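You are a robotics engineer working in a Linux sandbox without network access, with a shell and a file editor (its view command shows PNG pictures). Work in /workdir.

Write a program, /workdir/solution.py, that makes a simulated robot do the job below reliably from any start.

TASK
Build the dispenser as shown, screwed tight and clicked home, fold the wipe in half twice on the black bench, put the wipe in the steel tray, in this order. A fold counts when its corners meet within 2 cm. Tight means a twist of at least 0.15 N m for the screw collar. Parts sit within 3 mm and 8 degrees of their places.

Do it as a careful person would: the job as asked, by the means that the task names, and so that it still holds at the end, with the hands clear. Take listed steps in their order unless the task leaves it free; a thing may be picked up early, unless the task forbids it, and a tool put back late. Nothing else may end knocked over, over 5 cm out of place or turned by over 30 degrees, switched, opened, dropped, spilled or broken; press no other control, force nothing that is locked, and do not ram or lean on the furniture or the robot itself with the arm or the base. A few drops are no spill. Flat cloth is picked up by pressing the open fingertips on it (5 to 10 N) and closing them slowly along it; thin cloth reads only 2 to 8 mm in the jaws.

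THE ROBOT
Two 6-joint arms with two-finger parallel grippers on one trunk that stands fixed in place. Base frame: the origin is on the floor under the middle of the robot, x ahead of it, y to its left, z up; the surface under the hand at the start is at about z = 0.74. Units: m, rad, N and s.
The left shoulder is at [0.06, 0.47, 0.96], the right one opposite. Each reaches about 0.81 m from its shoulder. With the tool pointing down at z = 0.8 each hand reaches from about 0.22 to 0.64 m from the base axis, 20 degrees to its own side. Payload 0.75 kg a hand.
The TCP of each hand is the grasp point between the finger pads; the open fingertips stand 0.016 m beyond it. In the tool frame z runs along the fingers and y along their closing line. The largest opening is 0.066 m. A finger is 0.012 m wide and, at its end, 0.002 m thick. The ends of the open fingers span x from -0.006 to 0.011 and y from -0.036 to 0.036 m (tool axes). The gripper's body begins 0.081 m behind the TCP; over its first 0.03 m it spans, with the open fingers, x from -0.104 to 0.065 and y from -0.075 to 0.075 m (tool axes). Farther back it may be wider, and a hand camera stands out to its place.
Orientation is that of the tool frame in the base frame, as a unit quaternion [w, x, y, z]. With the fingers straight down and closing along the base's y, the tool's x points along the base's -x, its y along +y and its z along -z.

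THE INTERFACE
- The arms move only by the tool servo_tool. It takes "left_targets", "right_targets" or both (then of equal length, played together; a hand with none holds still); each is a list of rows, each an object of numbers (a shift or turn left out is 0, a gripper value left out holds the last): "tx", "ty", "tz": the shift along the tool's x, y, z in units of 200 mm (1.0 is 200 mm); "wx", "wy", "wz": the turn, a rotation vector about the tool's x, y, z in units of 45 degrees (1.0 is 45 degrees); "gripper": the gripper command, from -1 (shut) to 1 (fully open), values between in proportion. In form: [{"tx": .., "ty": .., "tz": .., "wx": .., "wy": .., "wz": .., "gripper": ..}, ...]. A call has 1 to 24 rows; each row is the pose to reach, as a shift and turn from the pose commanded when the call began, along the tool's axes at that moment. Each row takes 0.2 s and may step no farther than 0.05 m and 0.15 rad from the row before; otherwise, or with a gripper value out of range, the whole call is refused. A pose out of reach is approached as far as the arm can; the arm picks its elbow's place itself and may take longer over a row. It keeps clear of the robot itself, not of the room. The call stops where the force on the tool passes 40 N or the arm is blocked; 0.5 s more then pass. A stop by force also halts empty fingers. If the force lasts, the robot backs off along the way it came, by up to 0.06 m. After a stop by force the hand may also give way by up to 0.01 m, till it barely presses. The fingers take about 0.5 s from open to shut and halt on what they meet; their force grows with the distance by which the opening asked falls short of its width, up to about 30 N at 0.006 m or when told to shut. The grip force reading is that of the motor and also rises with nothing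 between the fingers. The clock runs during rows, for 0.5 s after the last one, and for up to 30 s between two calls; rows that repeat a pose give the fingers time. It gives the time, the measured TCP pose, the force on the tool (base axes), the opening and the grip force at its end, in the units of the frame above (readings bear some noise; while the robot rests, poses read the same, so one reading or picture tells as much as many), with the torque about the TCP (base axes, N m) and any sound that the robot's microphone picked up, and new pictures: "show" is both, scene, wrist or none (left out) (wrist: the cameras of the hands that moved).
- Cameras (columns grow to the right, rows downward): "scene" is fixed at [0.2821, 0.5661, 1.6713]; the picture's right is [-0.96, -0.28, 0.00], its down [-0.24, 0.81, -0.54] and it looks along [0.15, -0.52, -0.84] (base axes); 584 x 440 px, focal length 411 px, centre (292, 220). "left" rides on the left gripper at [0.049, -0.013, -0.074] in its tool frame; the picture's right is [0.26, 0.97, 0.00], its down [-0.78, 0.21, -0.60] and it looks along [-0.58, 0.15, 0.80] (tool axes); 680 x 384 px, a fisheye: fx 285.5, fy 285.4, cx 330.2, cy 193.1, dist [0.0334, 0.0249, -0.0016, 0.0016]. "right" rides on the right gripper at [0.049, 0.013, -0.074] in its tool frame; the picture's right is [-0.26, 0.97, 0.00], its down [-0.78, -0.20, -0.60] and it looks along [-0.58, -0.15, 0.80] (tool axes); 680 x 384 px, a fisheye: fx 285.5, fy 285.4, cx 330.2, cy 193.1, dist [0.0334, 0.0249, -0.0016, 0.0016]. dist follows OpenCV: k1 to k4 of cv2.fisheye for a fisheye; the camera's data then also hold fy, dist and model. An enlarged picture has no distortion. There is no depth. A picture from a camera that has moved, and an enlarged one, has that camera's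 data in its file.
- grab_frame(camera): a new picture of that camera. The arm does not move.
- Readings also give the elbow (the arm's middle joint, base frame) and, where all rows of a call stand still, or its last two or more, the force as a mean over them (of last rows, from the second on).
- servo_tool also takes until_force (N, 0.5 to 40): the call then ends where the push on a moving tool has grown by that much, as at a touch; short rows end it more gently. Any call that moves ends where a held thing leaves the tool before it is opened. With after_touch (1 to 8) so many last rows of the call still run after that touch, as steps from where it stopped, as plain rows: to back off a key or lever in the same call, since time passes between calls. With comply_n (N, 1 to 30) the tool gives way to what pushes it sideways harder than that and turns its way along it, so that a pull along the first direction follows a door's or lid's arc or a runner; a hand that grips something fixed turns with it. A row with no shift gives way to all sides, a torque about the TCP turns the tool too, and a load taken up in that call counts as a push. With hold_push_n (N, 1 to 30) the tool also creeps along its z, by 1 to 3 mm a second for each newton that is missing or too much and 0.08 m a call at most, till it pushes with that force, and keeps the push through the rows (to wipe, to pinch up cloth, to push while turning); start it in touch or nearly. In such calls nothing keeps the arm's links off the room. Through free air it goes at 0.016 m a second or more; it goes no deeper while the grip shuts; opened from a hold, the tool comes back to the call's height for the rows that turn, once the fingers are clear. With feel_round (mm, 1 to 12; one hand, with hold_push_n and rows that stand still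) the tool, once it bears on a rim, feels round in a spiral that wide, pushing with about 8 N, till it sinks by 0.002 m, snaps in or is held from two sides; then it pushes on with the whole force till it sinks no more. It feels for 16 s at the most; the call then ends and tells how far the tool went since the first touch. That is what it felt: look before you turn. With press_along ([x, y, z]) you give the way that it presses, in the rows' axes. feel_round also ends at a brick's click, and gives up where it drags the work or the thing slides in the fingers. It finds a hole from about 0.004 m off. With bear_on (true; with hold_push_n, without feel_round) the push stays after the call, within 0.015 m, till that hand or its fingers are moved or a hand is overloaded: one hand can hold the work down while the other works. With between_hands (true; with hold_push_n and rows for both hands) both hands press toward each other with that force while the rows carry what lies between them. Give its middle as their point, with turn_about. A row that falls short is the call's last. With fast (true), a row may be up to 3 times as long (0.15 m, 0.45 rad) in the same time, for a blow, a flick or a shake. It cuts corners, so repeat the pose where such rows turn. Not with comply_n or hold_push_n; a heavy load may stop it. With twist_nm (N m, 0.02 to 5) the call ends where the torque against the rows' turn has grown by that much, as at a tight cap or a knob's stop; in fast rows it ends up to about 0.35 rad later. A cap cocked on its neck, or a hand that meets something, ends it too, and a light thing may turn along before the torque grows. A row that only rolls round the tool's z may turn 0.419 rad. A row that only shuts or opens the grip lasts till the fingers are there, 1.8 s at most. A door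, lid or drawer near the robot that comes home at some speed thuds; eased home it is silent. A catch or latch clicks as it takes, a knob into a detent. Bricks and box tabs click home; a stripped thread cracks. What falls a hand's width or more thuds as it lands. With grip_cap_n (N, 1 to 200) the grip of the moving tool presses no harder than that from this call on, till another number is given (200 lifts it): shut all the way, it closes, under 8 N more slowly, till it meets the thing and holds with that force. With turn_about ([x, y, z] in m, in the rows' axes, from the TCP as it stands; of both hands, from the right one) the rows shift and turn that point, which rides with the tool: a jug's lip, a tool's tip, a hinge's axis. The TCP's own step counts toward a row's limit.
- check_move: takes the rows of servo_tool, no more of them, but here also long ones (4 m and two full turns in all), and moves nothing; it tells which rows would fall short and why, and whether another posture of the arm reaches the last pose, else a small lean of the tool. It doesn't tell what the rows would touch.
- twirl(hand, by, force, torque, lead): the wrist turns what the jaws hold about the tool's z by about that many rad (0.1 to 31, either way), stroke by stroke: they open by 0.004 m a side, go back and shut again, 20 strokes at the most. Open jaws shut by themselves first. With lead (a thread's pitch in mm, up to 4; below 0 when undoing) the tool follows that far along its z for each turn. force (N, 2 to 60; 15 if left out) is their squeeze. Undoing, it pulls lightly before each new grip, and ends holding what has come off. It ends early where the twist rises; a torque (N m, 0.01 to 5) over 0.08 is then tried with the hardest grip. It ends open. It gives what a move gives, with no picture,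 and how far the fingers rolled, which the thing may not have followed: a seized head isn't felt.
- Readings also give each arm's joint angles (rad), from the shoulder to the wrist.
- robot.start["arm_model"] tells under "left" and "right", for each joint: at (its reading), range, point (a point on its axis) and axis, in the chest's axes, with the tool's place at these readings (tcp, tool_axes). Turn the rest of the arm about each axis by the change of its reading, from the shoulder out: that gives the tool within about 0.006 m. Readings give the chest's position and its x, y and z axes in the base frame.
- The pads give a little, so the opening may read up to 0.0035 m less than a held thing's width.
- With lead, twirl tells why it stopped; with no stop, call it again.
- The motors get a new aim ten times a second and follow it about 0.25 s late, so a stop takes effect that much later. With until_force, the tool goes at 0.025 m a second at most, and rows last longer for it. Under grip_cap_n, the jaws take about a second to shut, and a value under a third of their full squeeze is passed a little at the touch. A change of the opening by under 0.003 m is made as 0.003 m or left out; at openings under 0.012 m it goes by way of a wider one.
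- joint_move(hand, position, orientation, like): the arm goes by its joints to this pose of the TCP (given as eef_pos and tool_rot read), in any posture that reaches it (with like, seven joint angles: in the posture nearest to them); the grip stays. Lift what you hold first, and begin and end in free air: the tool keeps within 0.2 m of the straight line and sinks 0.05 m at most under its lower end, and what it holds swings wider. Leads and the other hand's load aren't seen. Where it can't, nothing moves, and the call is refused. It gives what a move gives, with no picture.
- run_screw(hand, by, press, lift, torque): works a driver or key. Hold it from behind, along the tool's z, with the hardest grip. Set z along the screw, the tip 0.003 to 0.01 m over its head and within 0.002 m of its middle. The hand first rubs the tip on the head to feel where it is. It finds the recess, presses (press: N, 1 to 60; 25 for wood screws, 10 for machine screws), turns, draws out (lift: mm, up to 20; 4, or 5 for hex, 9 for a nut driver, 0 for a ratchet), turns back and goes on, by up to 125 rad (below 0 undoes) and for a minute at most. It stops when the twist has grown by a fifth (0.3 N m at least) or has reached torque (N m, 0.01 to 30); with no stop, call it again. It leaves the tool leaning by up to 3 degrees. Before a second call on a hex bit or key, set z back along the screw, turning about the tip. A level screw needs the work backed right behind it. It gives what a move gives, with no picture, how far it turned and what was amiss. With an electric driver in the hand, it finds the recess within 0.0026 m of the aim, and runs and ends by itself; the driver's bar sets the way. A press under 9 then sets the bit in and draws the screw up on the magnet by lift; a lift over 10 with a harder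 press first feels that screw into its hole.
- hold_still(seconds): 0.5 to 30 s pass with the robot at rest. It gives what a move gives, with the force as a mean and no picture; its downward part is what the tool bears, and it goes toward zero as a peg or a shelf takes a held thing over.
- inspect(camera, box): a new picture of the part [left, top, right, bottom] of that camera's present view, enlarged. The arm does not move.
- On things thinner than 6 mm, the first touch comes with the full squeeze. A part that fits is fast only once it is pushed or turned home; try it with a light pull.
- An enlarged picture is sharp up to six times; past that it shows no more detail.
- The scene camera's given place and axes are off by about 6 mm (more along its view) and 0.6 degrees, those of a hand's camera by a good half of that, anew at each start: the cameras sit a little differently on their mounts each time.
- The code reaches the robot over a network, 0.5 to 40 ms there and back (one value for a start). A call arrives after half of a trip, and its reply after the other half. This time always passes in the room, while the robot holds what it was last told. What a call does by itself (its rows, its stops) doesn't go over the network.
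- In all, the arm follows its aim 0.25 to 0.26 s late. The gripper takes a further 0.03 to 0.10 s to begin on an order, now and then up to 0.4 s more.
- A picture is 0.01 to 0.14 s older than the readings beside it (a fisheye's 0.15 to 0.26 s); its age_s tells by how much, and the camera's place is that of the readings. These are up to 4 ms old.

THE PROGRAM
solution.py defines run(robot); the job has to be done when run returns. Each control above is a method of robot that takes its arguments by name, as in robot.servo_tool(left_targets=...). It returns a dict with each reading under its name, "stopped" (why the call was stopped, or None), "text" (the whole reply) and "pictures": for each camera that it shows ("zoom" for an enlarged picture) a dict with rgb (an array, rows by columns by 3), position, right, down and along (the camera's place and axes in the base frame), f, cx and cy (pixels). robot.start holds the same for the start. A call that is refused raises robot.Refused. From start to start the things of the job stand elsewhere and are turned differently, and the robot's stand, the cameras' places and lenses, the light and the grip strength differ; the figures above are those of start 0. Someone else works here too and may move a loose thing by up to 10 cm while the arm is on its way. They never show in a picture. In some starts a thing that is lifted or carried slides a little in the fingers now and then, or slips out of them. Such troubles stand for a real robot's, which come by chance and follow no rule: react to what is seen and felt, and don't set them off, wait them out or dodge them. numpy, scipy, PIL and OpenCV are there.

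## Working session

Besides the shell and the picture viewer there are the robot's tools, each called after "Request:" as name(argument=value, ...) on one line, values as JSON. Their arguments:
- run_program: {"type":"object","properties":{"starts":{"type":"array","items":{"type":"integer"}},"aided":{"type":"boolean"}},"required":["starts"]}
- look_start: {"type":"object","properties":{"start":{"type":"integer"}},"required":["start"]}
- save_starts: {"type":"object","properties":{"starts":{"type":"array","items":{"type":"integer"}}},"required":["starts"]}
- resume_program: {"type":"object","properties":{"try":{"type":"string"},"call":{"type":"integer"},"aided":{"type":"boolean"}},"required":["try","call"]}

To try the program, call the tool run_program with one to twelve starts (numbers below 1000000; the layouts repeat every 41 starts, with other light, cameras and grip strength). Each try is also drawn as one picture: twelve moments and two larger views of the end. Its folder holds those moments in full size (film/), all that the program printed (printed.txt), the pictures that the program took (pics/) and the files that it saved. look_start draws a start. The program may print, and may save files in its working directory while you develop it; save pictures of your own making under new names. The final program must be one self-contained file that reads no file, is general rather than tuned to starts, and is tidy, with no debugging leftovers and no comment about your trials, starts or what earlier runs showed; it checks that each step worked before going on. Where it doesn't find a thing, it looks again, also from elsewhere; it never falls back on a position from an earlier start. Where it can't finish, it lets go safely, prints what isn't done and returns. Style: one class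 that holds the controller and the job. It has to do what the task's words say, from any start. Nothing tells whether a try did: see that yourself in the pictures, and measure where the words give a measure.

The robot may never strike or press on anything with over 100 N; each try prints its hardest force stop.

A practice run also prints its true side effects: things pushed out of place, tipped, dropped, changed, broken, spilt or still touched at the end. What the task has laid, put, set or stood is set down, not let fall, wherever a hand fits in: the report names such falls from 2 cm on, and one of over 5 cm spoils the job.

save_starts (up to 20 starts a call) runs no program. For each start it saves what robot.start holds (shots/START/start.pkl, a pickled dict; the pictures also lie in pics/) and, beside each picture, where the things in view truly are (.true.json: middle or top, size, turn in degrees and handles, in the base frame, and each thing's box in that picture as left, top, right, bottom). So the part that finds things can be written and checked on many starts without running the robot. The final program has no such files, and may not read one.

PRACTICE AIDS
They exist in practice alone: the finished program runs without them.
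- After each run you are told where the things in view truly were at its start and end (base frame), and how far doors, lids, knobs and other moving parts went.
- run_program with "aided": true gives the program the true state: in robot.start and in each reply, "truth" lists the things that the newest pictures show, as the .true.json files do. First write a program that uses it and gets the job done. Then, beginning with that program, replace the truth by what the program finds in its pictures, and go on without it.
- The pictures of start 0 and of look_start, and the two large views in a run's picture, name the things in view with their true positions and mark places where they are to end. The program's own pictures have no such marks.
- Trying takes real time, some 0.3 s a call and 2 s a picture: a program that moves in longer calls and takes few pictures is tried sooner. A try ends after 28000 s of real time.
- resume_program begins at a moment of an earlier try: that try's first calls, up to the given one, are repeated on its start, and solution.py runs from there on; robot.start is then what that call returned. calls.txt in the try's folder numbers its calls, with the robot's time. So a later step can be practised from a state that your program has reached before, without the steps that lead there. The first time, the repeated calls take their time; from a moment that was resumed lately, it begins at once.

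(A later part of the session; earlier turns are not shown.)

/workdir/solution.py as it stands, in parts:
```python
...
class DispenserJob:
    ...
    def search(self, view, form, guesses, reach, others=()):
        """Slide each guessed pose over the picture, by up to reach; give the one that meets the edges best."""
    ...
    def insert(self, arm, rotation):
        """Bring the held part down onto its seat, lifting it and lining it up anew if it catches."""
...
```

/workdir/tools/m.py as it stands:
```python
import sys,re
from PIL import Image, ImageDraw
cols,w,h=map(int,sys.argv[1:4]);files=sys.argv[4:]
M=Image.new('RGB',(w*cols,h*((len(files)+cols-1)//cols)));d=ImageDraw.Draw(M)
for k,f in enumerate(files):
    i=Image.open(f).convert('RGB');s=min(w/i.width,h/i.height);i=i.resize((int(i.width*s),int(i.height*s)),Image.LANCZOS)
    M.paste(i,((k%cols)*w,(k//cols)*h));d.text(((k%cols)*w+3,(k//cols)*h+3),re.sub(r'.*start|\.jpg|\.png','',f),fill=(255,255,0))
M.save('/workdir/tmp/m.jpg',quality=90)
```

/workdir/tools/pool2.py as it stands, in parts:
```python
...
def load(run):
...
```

View /workdir/tmp/m.jpg

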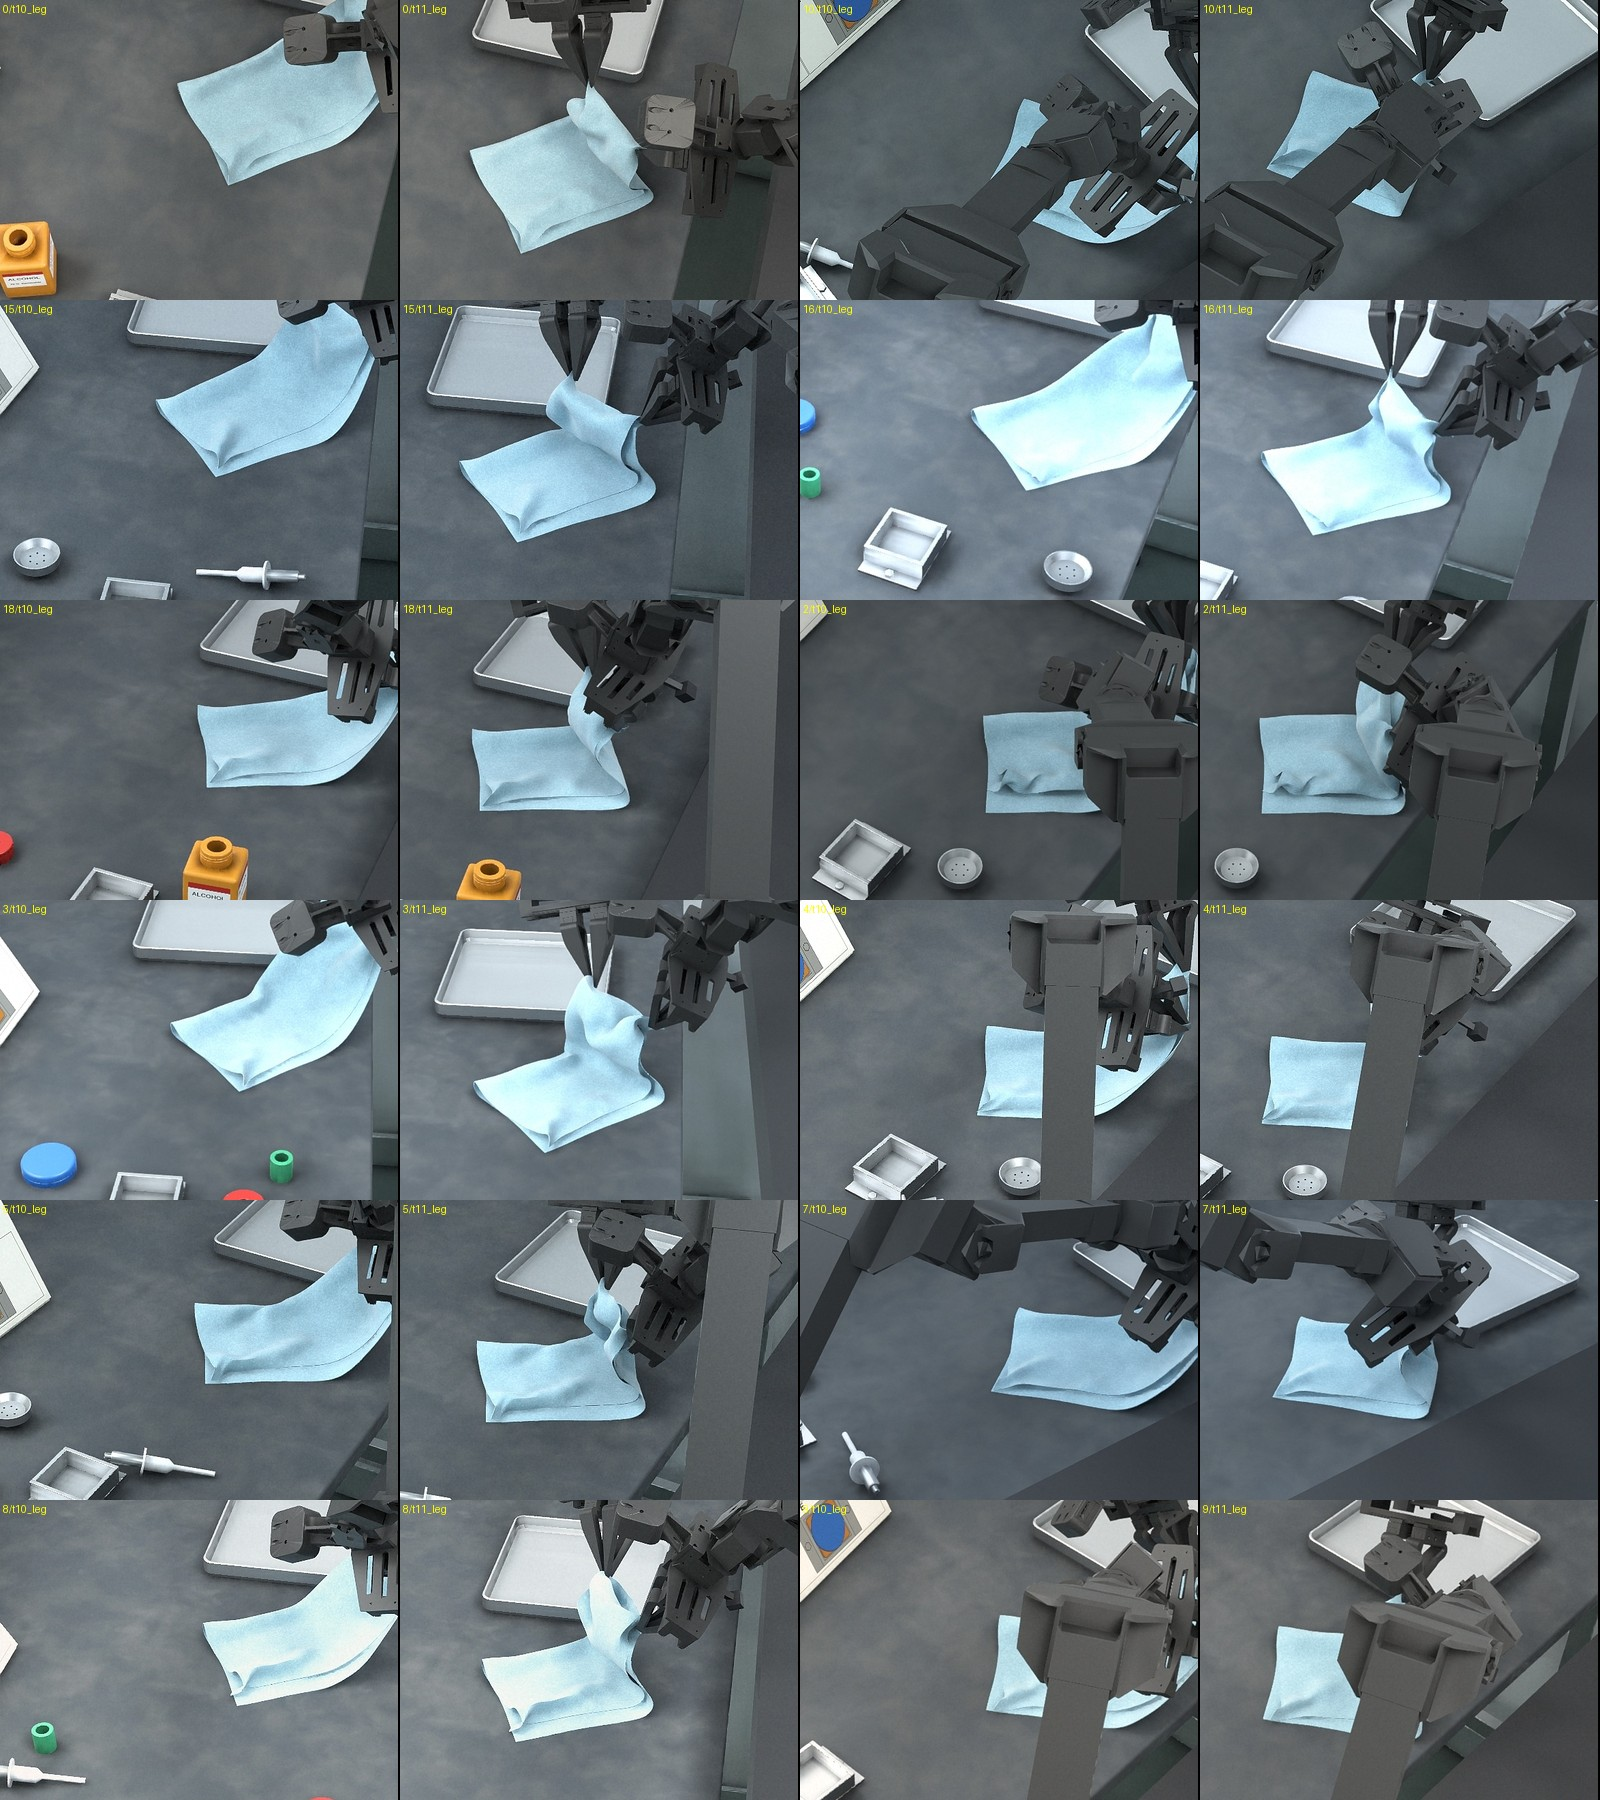

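```bash
cd /workdir && python tools/m.py 4 400 300 $(for d in runs/035_start*; do ls $d/t*_leg.jpg | tail -1; ls $d/t*_smoothC.jpg; done); grep -n "SECOND_FOLD = " -A6 runs/035_start0/solution.py; tail -n 42 runs/035_start0/log.txt | cut -c1-200
```

```text
279:SECOND_FOLD = Record(
280-    gap=0.053, opening=OPENING, bite=0.014, slide=0.012, lean=0.5, slack=0.024, drift=0.006, steer=0.8, exit=(-0.02, -0.02, 0.04),
281-    legs=[([(0.215, 0.021, 0.115, 0, 1, 2)], 0.02, 0),
282-          ([(0.19, 0.021, 0.095, 0, 1, 2), (0.14, 0.02, 0.09, 0, 1.4, 2)], 0.02, 0.06),
283-          ([(0.08, 0.019, 0.064, 0, 2.2, 2), (0.044, 0.018, 0.04, 0, 3, 2), (0.017, 0.018, 0.015, 0, 3, 2)], 0.012, 0)])
284-TRAY_LAYING = Record(
285-    gap=np.inf, opening=OPENING, bite=0.012, slide=0.01, lean=0, slack=0.024, drift=0, exit=(0, 0, 0.05),
82 167s AT 2 leg l tip (19 26 17) corners (-9 4 5) (17 26 29) (14 25 32) (-8 5 1) w 2.2
82 167s AT 2 leg r tip (23 39 23) corners (27 122 29) (24 123 32) w 2.2
82 167s settle [-1.9  0.7] 1.5140
82 167s settle [ 6.8 -7.6] -4.9421
83 168s settle [ 6.7 -7.9] -5.0293
84 170s settle [ 6.8 -7.4] -5.1194
85 171s settle [ 6.3 -7.5] -4.4901
86 173s settle [ 6.  -6.8] -4.6793
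87 174s settle [ 6.  -6.5] -4.4764
88 176s settle [ 5.5 -6.2] -4.0927
89 177s TIPS down ((428 22 17) (492 -36 22)) WIDTH 2.2 2.2
90 177s WIPE down ((431 60 4) (430 24 29) (431 27 32) (431 58 1)) 0.7820 0.2400 {} #15
90 177s AT 2 down l tip (19 26 17) corners (-9 4 4) (17 26 29) (14 25 32) (-8 5 1) w 2.2
90 177s AT 2 down r tip (24 36 22) corners (27 122 29) (24 123 32) w 2.2
90 177s STACK 2 downl (-8 5 1) (-1 -1 3) (25 21 28) (22 20 31) max 43 ring 43
93 183s TIPS laid ((427 51 53) (540 -67 42)) WIDTH 24.1 24.1
94 183s WIPE laid ((442 50 3) (433 43 21) (433 46 24) (443 47 1)) 0.7700 0.2700 #16
94 183s AT 2 laid l tip (0 6 53) corners (-10 19 3) (1 16 21) (-1 14 24) (-9 21 1) w 24.1
94 183s AT 2 laid r tip (11 -21 42) corners w 24.1
94 183s STACK 2 laidl (-9 21 1) (-1 -3 2) (10 -5 20) (8 -7 23) max 25 ring 25
95 183s WIPE laid ((442 50 3) (433 43 21) (433 46 24) (443 47 1)) 0.7700 0.2700 {} #17
95 183s smooth left 0.1469 [ 229.3 -193.5   -0. ]
99 198s settle [-1. -1.] 2.0139
100 199s settle [-0.   0.5] 1.9098
101 200s settle [0.1 0.2] 1.9141
102 201s settle [-0.2  0.6] 1.7037
104 203s touch left [ 0.3 -0.8  1.9] [-0.2 -0.   1.9] roll -0.0081 [-2.6  3.3  7.7]
105 206s walk 0 [100.7  13.7   6.3] [37.8 13.4 10.8] [  4.6 -10.7   2.4]
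106 209s walk 1 [50.3 16.8  7.6] [37.8 16.8  6.4] [ 5.  -8.4  5.7]
107 212s walk 2 [49.5 18.9  6.6] [-13.1  19.5  11.5] [  4.7 -11.2   1.4]
109 214s WIPE smoothC ((437 44 2) (432 47 5) (433 48 7) (437 41 1)) 0.7690 0.2700 {} #18
109 214s STACK 2 smoothC (0 21 1) (-2 -2 1) (-1 -8 4) (-2 -8 6) max 10 ring 10
109 214s smooth left 1.5156 [ 0.535 -0.451  0.   ]
112 224s settle [ 0.7 -0.2] 3.0538
113 225s settle [0.2 0.2] 1.6948
115 227s touch left [-0.1 -1.7  3.9] [-0.1 -1.4  3.5] roll 0.0029 [ 1.9 -3.4  5.9]
116 230s walk 0 [106.7  27.7  10.1] [44.2 27.5 14.4] [  5.5 -13.5   0.2]
117 233s walk 1 [55.4 24.7 11.2] [42.6 24.7 10. ] [ 0.  -5.6  3.3]
118 237s walk 2 [54.5 21.5  9.7] [-7.5 21.8 14.6] [  5.1 -11.7   0.1]
120 238s WIPE smoothM ((445 37 2) (440 40 5) (440 41 7) (446 33 1)) 0.7600 0.2800 {} #19
120 238s STACK 2 smoothM (-1 33 1) (-2 -3 1) (-1 -9 4) (-1 -10 6) max 12 ring 12
124 246s STACK 2 C #20 c0 (0 0 1) (-2 -3 1) (-1 -9 4) (-1 -10 6) max 12 ring 12
```

View /workdir/tmp/m.jpg

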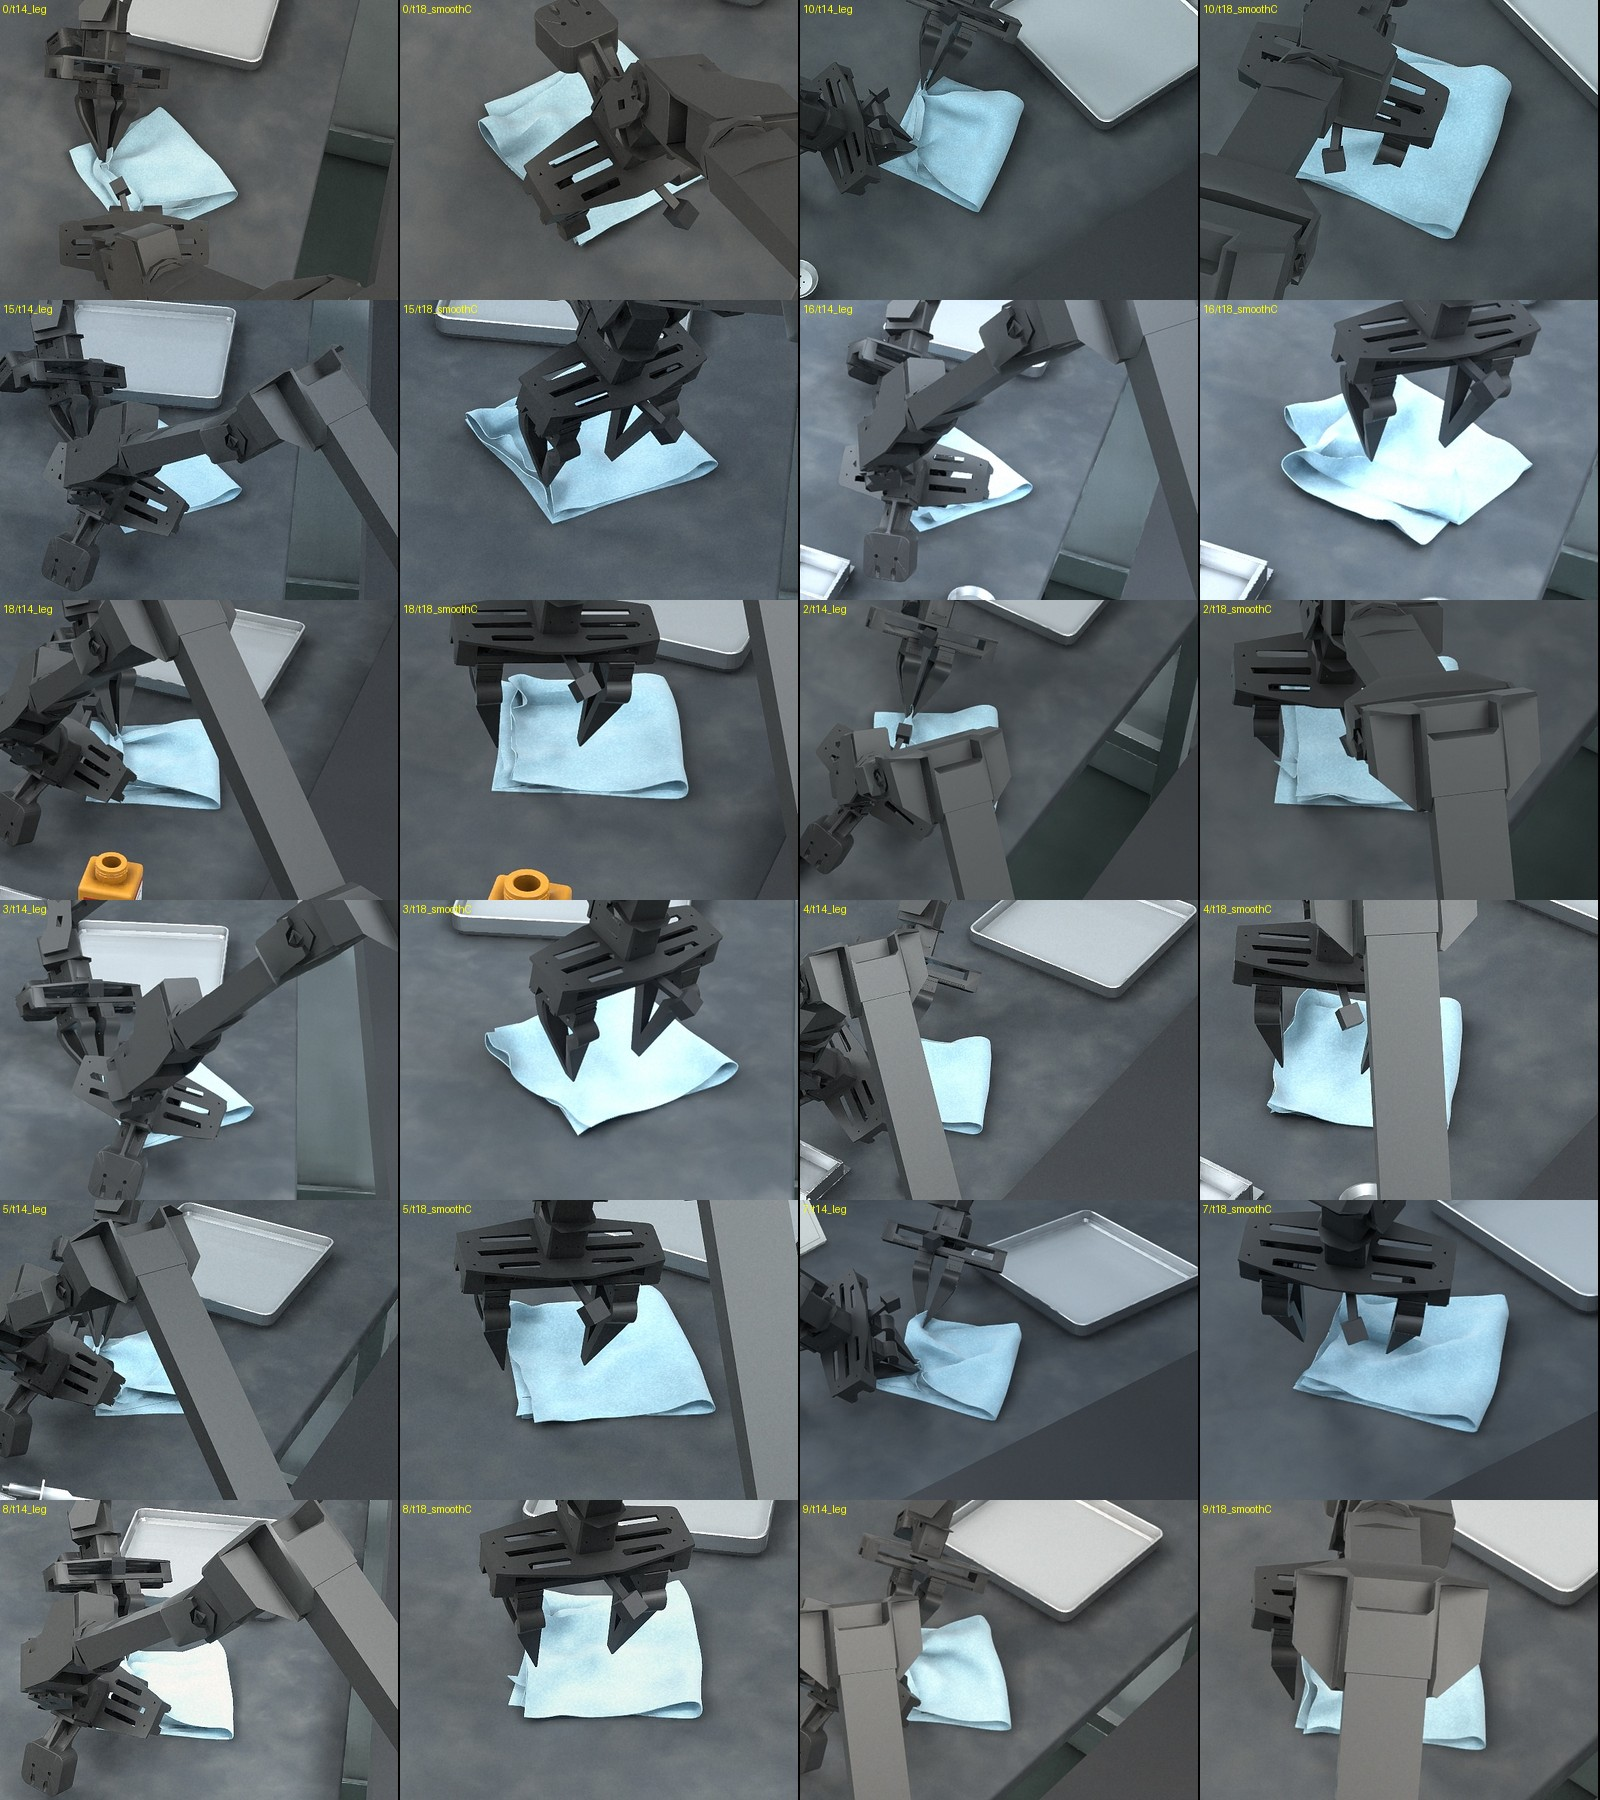

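```bash
cd /workdir && cat src/00_head.py | sed -n 1,110p; cat src/50_plan.py | sed -n 1,75p; cat tools/build.py; cat runs/039_start84/pics/916_zoom.json; grep -n "inspect" runs/039_start84/calls.txt | tail -n 12 | cut -c1-200; grep -n "inspect" runs/035_start0/calls.txt | cut -c1-100; ls runs/035_start0/pics/*zoom.png | wc -l
```

```text
"""Build the alcohol dispenser, fold the wipe twice and lay it in the steel tray.

Poses are 4 x 4 matrices in the base frame; units are m, rad and N.
"""
from itertools import product, takewhile
from types import SimpleNamespace as Record

import cv2
import numpy as np
from scipy import ndimage
from scipy.spatial import ConvexHull, cKDTree
from scipy.spatial.transform import Rotation

X, Y, Z = np.eye(3)
BENCH = 0.74                # height of the bench top
FINGERTIP = 0.016           # how far the fingertips stand beyond the TCP
OPENING = 0.066             # largest opening of the jaws
PARTS_AREA = (0.50, 0.27), (0.31, 0.37)     # middle and half sizes of where things are looked for
WIPE_AREA = (0.48, -0.08), (0.20, 0.28)
TRAY_AREA = (0.48, -0.38), (0.20, 0.24)
LEAFLET_AREA = (0.82, 0.15), (0.16, 0.30)
STATIONS = {    # where the hands look from: x, y, z, yaw, lean and the azimuth of the lean
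    'left': [(0.36, 0.24, 0.98, 0.0, 0.2, 3.1), (0.42, 0.12, 0.97, 0.9, 0.3, -1.6), (0.52, 0.32, 0.96, 1.3, 0.35, -0.3),
             (0.55, 0.46, 0.97, 0.1, 0.2, 3.1), (0.34, 0.50, 0.97, -0.4, 0.35, 2.8), (0.33, 0.35, 0.96, -1.6, 0.25, 1.6),
             (0.56, 0.33, 0.95, -2.1, 0.35, 0.3), (0.47, 0.13, 0.98, -0.6, 0.1, -0.6), (0.44, 0.38, 0.98, 0.0, 0.1, 3.1)],
    'right': [(0.42, -0.35, 0.98, -0.9, 0.2, 2.2), (0.42, -0.42, 0.98, 0.6, 0.25, -2.2),
              (0.52, -0.22, 0.97, 1.7, 0.3, -0.5), (0.36, -0.12, 1.0, 1.2, 0.25, -2.4),
              (0.40, -0.06, 1.0, 0.0, 0.15, 2.5), (0.50, -0.05, 0.96, -1.2, 0.35, 1.2)]}
ROW_KEYS = ('tx', 'ty', 'tz', 'wx', 'wy', 'wz')


def unit(v):
    v = np.asarray(v, float)
    return v / np.maximum(np.linalg.norm(v, axis=-1, keepdims=True), 1e-12)


def norm(v):
    return np.linalg.norm(v, axis=-1)


def cheapest(*options):
    return min(options, key=lambda option: option.cost)


def wrap(angle, period=2 * np.pi):
    return (angle + period / 2) % period - period / 2


def heading(angle):
    return np.stack([np.cos(angle), np.sin(angle), 0.0 * angle], axis=-1)


def azimuth(v):
    return np.arctan2(v[..., 1], v[..., 0])


def turn(vector):
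    """Rotation matrix of a rotation vector."""
    return cv2.Rodrigues(np.asarray(vector, float))[0]


def turn_vector(matrix):
    return Rotation.from_matrix(matrix).as_rotvec()


def angle_between(A, B):
    return np.arccos(np.clip((np.sum(A[:3, :3] * B[:3, :3]) - 1) / 2, -1, 1))


def pose(position=(0, 0, 0), rotation=np.eye(3)):
    T = np.eye(4)
    T[:3, :3], T[:3, 3] = rotation, position
    return T


def inverse(T):
    return pose(-T[:3, :3].T @ T[:3, 3], T[:3, :3].T)


def apply(T, points):
    return np.asarray(points) @ T[:3, :3].T + T[:3, 3]


def shifted(T, shift):
    moved = T.copy()
    moved[..., :3, 3] += shift
    return moved


def turned(T, vector, centre=None):
    """The pose turned by a rotation vector (base axes) about a point, by default its own origin."""
    centre = T[:3, 3] if centre is None else centre
    R = turn(vector)
    return pose(centre + R @ (T[:3, 3] - centre), R @ T[:3, :3])


def offset(A, B, point=(0, 0, 0)):
    """How far a point that rides with a pose shifts, and how far the pose turns, from A to B."""
    return np.r_[apply(B, point) - apply(A, point), turn_vector(B[:3, :3] @ A[:3, :3].T)]


def swing(a, b):
    """Shortest rotation vector that takes direction a to direction b."""
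    axis = np.cross(a, b)
    return unit(axis) * np.arctan2(norm(axis), np.dot(a, b))


def downward(yaw, lean=0.0, toward=0.0):
    """Tool axes with the fingers down, turned by yaw, the fingers then leant toward an azimuth."""
    return turn(np.cross(heading(toward), Z) * lean) @ turn(Z * yaw) @ np.diag([-1.0, 1.0, -1.0])

    # ------------------------------------------------------------------ keeping clear

    def obstacles(self, *spared):
        """Points on all that stands on the bench, but for the named things."""
        return np.vstack([ROBOT_STAND] + [apply(T, form.skin) for form, T in self.others(*spared) if form.bodies])

    @staticmethod
    def hand_points(T, opening):
        return apply(T, np.vstack([PALM_SKIN] + [(FINGER_SKIN + Y * opening / 2) * [1, side, 1] for side in (1, -1)]))

    def clearance(self, arm, T, opening, cloud, held=None):
        """Least room between the points and the arm at this pose, with what it holds; the palm keeps 8 mm more."""
        local = apply(inverse(T), cloud)
        local = local[norm(local + Z * 0.07) < 0.21]
        beside = local[norm(local + Z * 0.03) < 0.11]
        beside[:, 1] = np.abs(beside[:, 1]) - opening / 2
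        tests = [(planes, local, 0.008) for planes in PALM_FACES] + [(planes, beside, 0) for planes in FINGER_FACES]
        rooms = [(points @ planes[:, :3].T + planes[:, 3]).max(1).min() - more for planes, points, more in tests if len(points)]
        if held and len(local):
            inside, corners = apply(inverse(held.pose), local), held.form.corners
            rooms.append(np.maximum(corners.min(0) - inside, inside - corners.max(0)).max(1).min())
            rooms.append(apply(T @ held.pose, corners)[:, 2].min() - BENCH)
        q = self.joints(arm, T)
        forearm = -heading(q[0]) * np.sin(q[1] + q[2]) - Z * np.cos(q[1] + q[2])
        high = cloud[cloud[:, 2] > BENCH + 0.06] - apply(T, -Z * arm.lengths[2])
        rooms.append(norm(high - np.outer(np.clip(high @ forearm, 0, arm.lengths[1]), forearm)).min() - 0.045)
        return min(0.04, apply(T, np.vstack(PALM))[:, 2].min() - BENCH - 0.006, *rooms)

    def travel(self, arm, goal, opening=None):
        """Go to a pose in free air, over what stands in the way."""
        self.anchor(arm)
        other = self.left if arm is self.right else self.right
        start, cloud = self.tool(arm), np.vstack([self.obstacles(), self.hand_points(self.tool(other), other.width)])
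        width = arm.width if opening is None else max(arm.width, opening)
        wanted = min(0.02, *[self.clearance(arm, T, width, cloud, arm.held) - 0.003 for T in (start, goal)])
        top = max(start[2, 3], goal[2, 3])
        detours = [[]] + [[shifted(T, Z * (top + rise - T[2, 3]) - X * back * (T[0, 3] > 0.45)) for T in (start, goal)]
                          for rise, back in ((0, 0), (0.04, 0), (0.08, 0), (0.04, 0.06), (0.12, 0), (0.12, 0.08))]
        best = (-np.inf, None)
        for detour in detours:
            stops = [start] + [T for T in detour if min(norm((T - end)[:3, 3]) for end in (start, goal)) > 0.004] + [goal]
            path = np.vstack([self.line(arm, b, a) for a, b in zip(stops, stops[1:])])
            poses = [self.tool(arm, q) for q in path]
            room = min(self.clearance(arm, T, width, cloud, arm.held) - 0.05 * max(0, self.strain(arm, T) - 1.2) for T in poses)
            if room > best[0]:
                best = (room, path)
            if room >= wanted:
                break
        return self.drive([(arm, best[1], opening)], relax=True)

    def effort(self, arm, T, opening, cloud, rise):
        """Cost of coming down to a pose from so far above it; infinite if the arm can't or would hit something."""
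        above = shifted(T, Z * rise)
        strain = max(self.strain(arm, T), self.strain(arm, above))
        if strain >= 1:
            return np.inf
        room = min(self.clearance(arm, shifted(T, Z * up), opening, cloud) for up in {0, min(0.012, rise), rise})
        return np.inf if room < 0.0005 else 2 * strain ** 2 + 0.005 / room

    # ------------------------------------------------------------------ choosing grasps

    @staticmethod
    def grasp(height, roll, pitch):
        """The tool's pose in a part's frame: across its diameter at a height, pitched away from its axis."""
        R = turn(Z * roll) @ turn(Y * pitch) @ downward(0)
        return pose(Z * height - R @ PAD, R)

    def wipe_corners(self):
        return np.array([[*self.places[f'corner {i}'].pose[:2, 3], BENCH] for i in range(4)])

    def over_wipe(self, T):
        return cv2.pointPolygonTest(self.wipe_corners()[:, :2].astype(np.float32), T[:2, 3].tolist(), True) > -0.02

    def off_bench(self, T, opening):
import sys,glob,re
s=''.join(open(f).read() for f in sorted(glob.glob('/workdir/src/*.py')))
open('/workdir/tools/core.py','w').write(s)
if len(sys.argv)==1:
    s=''.join(l for l in s.splitlines(True) if not l.rstrip().endswith('# dev'))
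    s=re.sub(r'\n\n\n+(    )',r'\n\n\1',s)
for d in sys.argv[1:]: s+='\n\n'+open(f'/workdir/dev/{d}.py').read()
open('/workdir/solution.py','w').write(s)
compile(s,'solution.py','exec')
{"position": [0.0973, 0.6774, 1.6516], "right": [-0.8115, -0.5844, 0.0], "down": [-0.4387, 0.6092, -0.6606], "along": [0.386, -0.5361, -0.7508], "f": 2036.8, "cx": 43.5, "cy": 215.5, "age_s": 0.018}728:728 1019.0 s inspect
769:769 1083.3 s inspect
773:773 1089.3 s inspect
786:786 1112.2 s inspect
834:834 1196.9 s inspect
838:838 1202.8 s inspect
849:849 1230.5 s inspect
861:861 1249.4 s inspect
901:901 1315.6 s inspect
904:904 1319.2 s inspect
916:916 1337.4 s inspect
917:917 1337.5 s inspect
41:41 96.8 s inspect
45:45 102.0 s inspect
57:57 121.0 s inspect
73:73 150.9 s inspect
75:75 154.8 s inspect
82:82 166.6 s inspect
90:90 177.2 s inspect
94:94 183.3 s inspect
95:95 183.3 s inspect
109:109 214.0 s inspect
120:120 238.1 s inspect
124:124 245.7 s inspect
12
```

```bash
cd /workdir && cat > tmp/reg.py <<'EOF'
import sys;sys.path.insert(0,'tools')
from pool2 import *
rows=[];ids=[]
for run in sys.argv[1:]:
  for R in load(run):
    r=R[2]
    if 'smooth' not in r['st'] or not r['seen'] or R['id'] in('037/53','038/8'):continue
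    d='runs/%s_start%s/'%tuple(R['id'].split('/'));src=open(d+'solution.py').read()
    ga,gb=map(float,re.search(r'else \(([\d.]+) \* miss @ along, ([\d.]+) \* miss @ across',src).groups())
    L=open(d+'log.txt').read().split('PLAN 2')[-1].split('\n')
    l=[list(map(int,m)) for m in re.findall(r'bend (\d+) (\d+) yaw (-?\d+) (-?\d+) (-?\d+)',[l for l in L if 'stances lay' in l][0])]
    s=r['seen'][-1];m=s['miss'];t=np.mean(s['truth'],0);tip=r['at'][0][0];S=r['st']['smooth'][0]
    tp=tip[:2]+[ga*m[0]-0.18*gb*m[1],0.97*gb*m[1]]
    e=(S[2]+S[3]-S[1])/2
    rows.append([*(tp-e[:2]),*t[:2],max(0,l[2][0]-70),l[2][0]-70,tip[2]-19,r['w'][0][0]-2.3,l[5][0]-45,*(m-t[:2]),e[2]]);ids.append(R['id'])
A=np.array(rows)
for k,sets in((0,[[2],[2,3],[2,3,4],[2,3,5],[2,3,4,6],[2,3,4,7],[2,3,4,8]]),(1,[[3],[3,2],[3,5],[3,7]])):
  for c in sets:
    M=np.c_[np.ones(len(A)),A[:,c]];b=np.linalg.lstsq(M,A[:,k],rcond=None)[0];res=A[:,k]-M@b;sd=np.sqrt((res**2).sum()/(len(A)-len(b)))
    print('xy'[k],c,np.round(b,2).tolist(),'se',np.round(sd*np.sqrt(np.diag(np.linalg.inv(M.T@M))),2).tolist(),'sd %.1f'%sd)
    if c in([2,3,4],[3]):print(' '.join('%s:%d'%(i[4:],x) for i,x in zip(ids,res)))
print(A.mean(0),A.std(0))
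EOF
python tmp/reg.py 037 038 039; cat src/05_shapes.py
```

```text
x [2] [34.15, 0.92] se [1.98, 0.23] sd 9.8
x [2, 3] [34.5, 0.89, -0.03] se [2.34, 0.25, 0.1] sd 9.9
x [2, 3, 4] [32.36, 0.97, 0.01, 0.23] se [2.84, 0.25, 0.11, 0.18] sd 9.8
41:0 44:-2 46:-11 49:13 50:6 52:12 57:0 58:0 60:16 2:-13 4:-2 5:2 7:4 9:0 10:0 12:-1 15:-11 18:10 47:-15 83:-7 84:-6 86:-8 88:0 90:7 91:-4 93:6 94:0 95:-20 96:12 97:11
x [2, 3, 5] [33.94, 0.94, -0.02, 0.16] se [2.32, 0.24, 0.1, 0.11] sd 9.7
x [2, 3, 4, 6] [32.58, 0.89, -0.02, 0.29, 1.36] se [2.7, 0.24, 0.1, 0.17, 0.71] sd 9.4
x [2, 3, 4, 7] [30.83, 1.08, 0.09, 0.22, 7.43] se [2.56, 0.23, 0.1, 0.16, 2.56] sd 8.7
x [2, 3, 4, 8] [31.37, 1.08, 0.03, 0.31, 0.22] se [2.96, 0.27, 0.11, 0.19, 0.2] sd 9.8
y [3] [24.77, 0.86] se [1.14, 0.06] sd 5.8
41:0 44:0 46:4 49:-7 50:0 52:-3 57:-6 58:7 60:5 2:-1 4:0 5:0 7:0 9:-2 10:10 12:-9 15:-4 18:4 47:-10 83:0 84:3 86:-3 88:12 90:0 91:-10 93:1 94:6 95:5 96:-4 97:1
y [3, 2] [25.94, 0.82, -0.23] se [1.31, 0.06, 0.14] sd 5.6
y [3, 5] [24.97, 0.85, -0.09] se [1.12, 0.05, 0.06] sd 5.6
y [3, 7] [24.73, 0.86, 0.33] se [1.19, 0.06, 1.7] sd 5.9
[37.7 31.7  3.8  8.2  6.4  1.9 -0.   0.1 -0.4 -7.2 -6.1  8.3] [11.9 17.2  7.9 19.  10.7 16.6  2.5  0.6 10.  11.8  7.8  4.4]


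def ring(z, radius, half=(0, 0), centre=(0, 0), count=48):
    """A circle at height z, or a rectangle with corners of that radius; given in mm."""
    angles = (np.arange(count) + 0.5) * 2 * np.pi / count
    spokes = np.c_[np.cos(angles), np.sin(angles)]
    return np.c_[spokes * radius + np.sign(spokes) * half + centre, np.full(count, z)] / 1000


def lathe(*profile, half=(0, 0)):
    """Vertices of a convex body from (z, radius) pairs in mm."""
    return np.vstack([ring(z, radius, half) for z, radius in profile])


def block(xs, ys, zs):
    return np.array([[x, y, z] for x in xs for y in ys for z in zs]) / 1000


def faces(vertices):
    return np.unique(ConvexHull(vertices).equations.round(6), axis=0)


def surface_points(vertices, spacing):
    """Points spread over a convex body."""
    points = []
    for a, b, c in vertices[ConvexHull(vertices).simplices]:
        count = int(max(norm(b - a), norm(c - a)) / spacing) + 1
        points += [a + ((b - a) * i + (c - a) * k) / count for i in range(count + 1) for k in range(count + 1 - i)]
    return np.array(points)[np.unique(np.round(np.array(points) / spacing), axis=0, return_index=True)[1]]


def shape(bodies, lines=(), sunk=(), mouth=None, middle=0.0, hue=None, marks=(), blur=1.2, sides=0,
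          rest=np.eye(4)):
    """Convex bodies, the edges drawn on them, and edges seen only through a round mouth (z, radius).

    marks are loops inside which it is brighter or more coloured (1) or darker (-1), true to within blur.
    rest is its pose on a level surface; it then looks the same from so many sides (0: from all).
    """
    corners, middle = np.vstack([*bodies, *lines]), Z * middle / 1000
    size = norm(corners - middle).max()
    skin = np.vstack([surface_points(body, max(0.004, size / 14)) for body in bodies] or lines)
    return Record(bodies=bodies, faces=[faces(body) for body in bodies], lines=list(lines), sunk=list(sunk),
                  mouth=mouth, middle=middle, hue=hue, marks=marks, blur=blur / 1000, sides=sides, rest=rest,
                  corners=corners, size=size, skin=skin)


def depth_in(form, T, point):
    """How deep a point lies inside a shape at this pose; below zero it is outside."""
    local = np.r_[apply(inverse(T), point), 1]
    return max((-(planes @ local).max() for planes in form.faces), default=-1.0)


def pierces(planes, points, eye, skin=0.00015, behind=0.0):
    """Which lines of sight, from the eye to the points and so far behind them, pass through a convex body."""
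    way = eye - points
    height = points @ planes[:, :3].T + planes[:, 3] + skin
    slope = way @ planes[:, :3].T
    cut = -height / np.where(np.abs(slope) < 1e-12, 1e-12, slope)
    enter = np.maximum(np.where(slope <= -1e-12, cut, -np.inf).max(1), -behind / norm(way))
    leave = np.minimum(np.where(slope > -1e-12, cut, np.inf).min(1), 1.0)
    return enter < leave


def resample(loop, spacing):
    """Evenly spaced points and tangents along a closed polygon."""
    steps = np.roll(loop, -1, axis=0) - loop
    ends = np.cumsum(norm(steps))
    count = max(8, int(ends[-1] / spacing))
    along = (np.arange(count) + 0.5) * ends[-1] / count
    i = np.searchsorted(ends, along)
    tangents = unit(steps[i])
    return loop[i] + steps[i] - tangents * (ends[i] - along)[:, None], tangents
```

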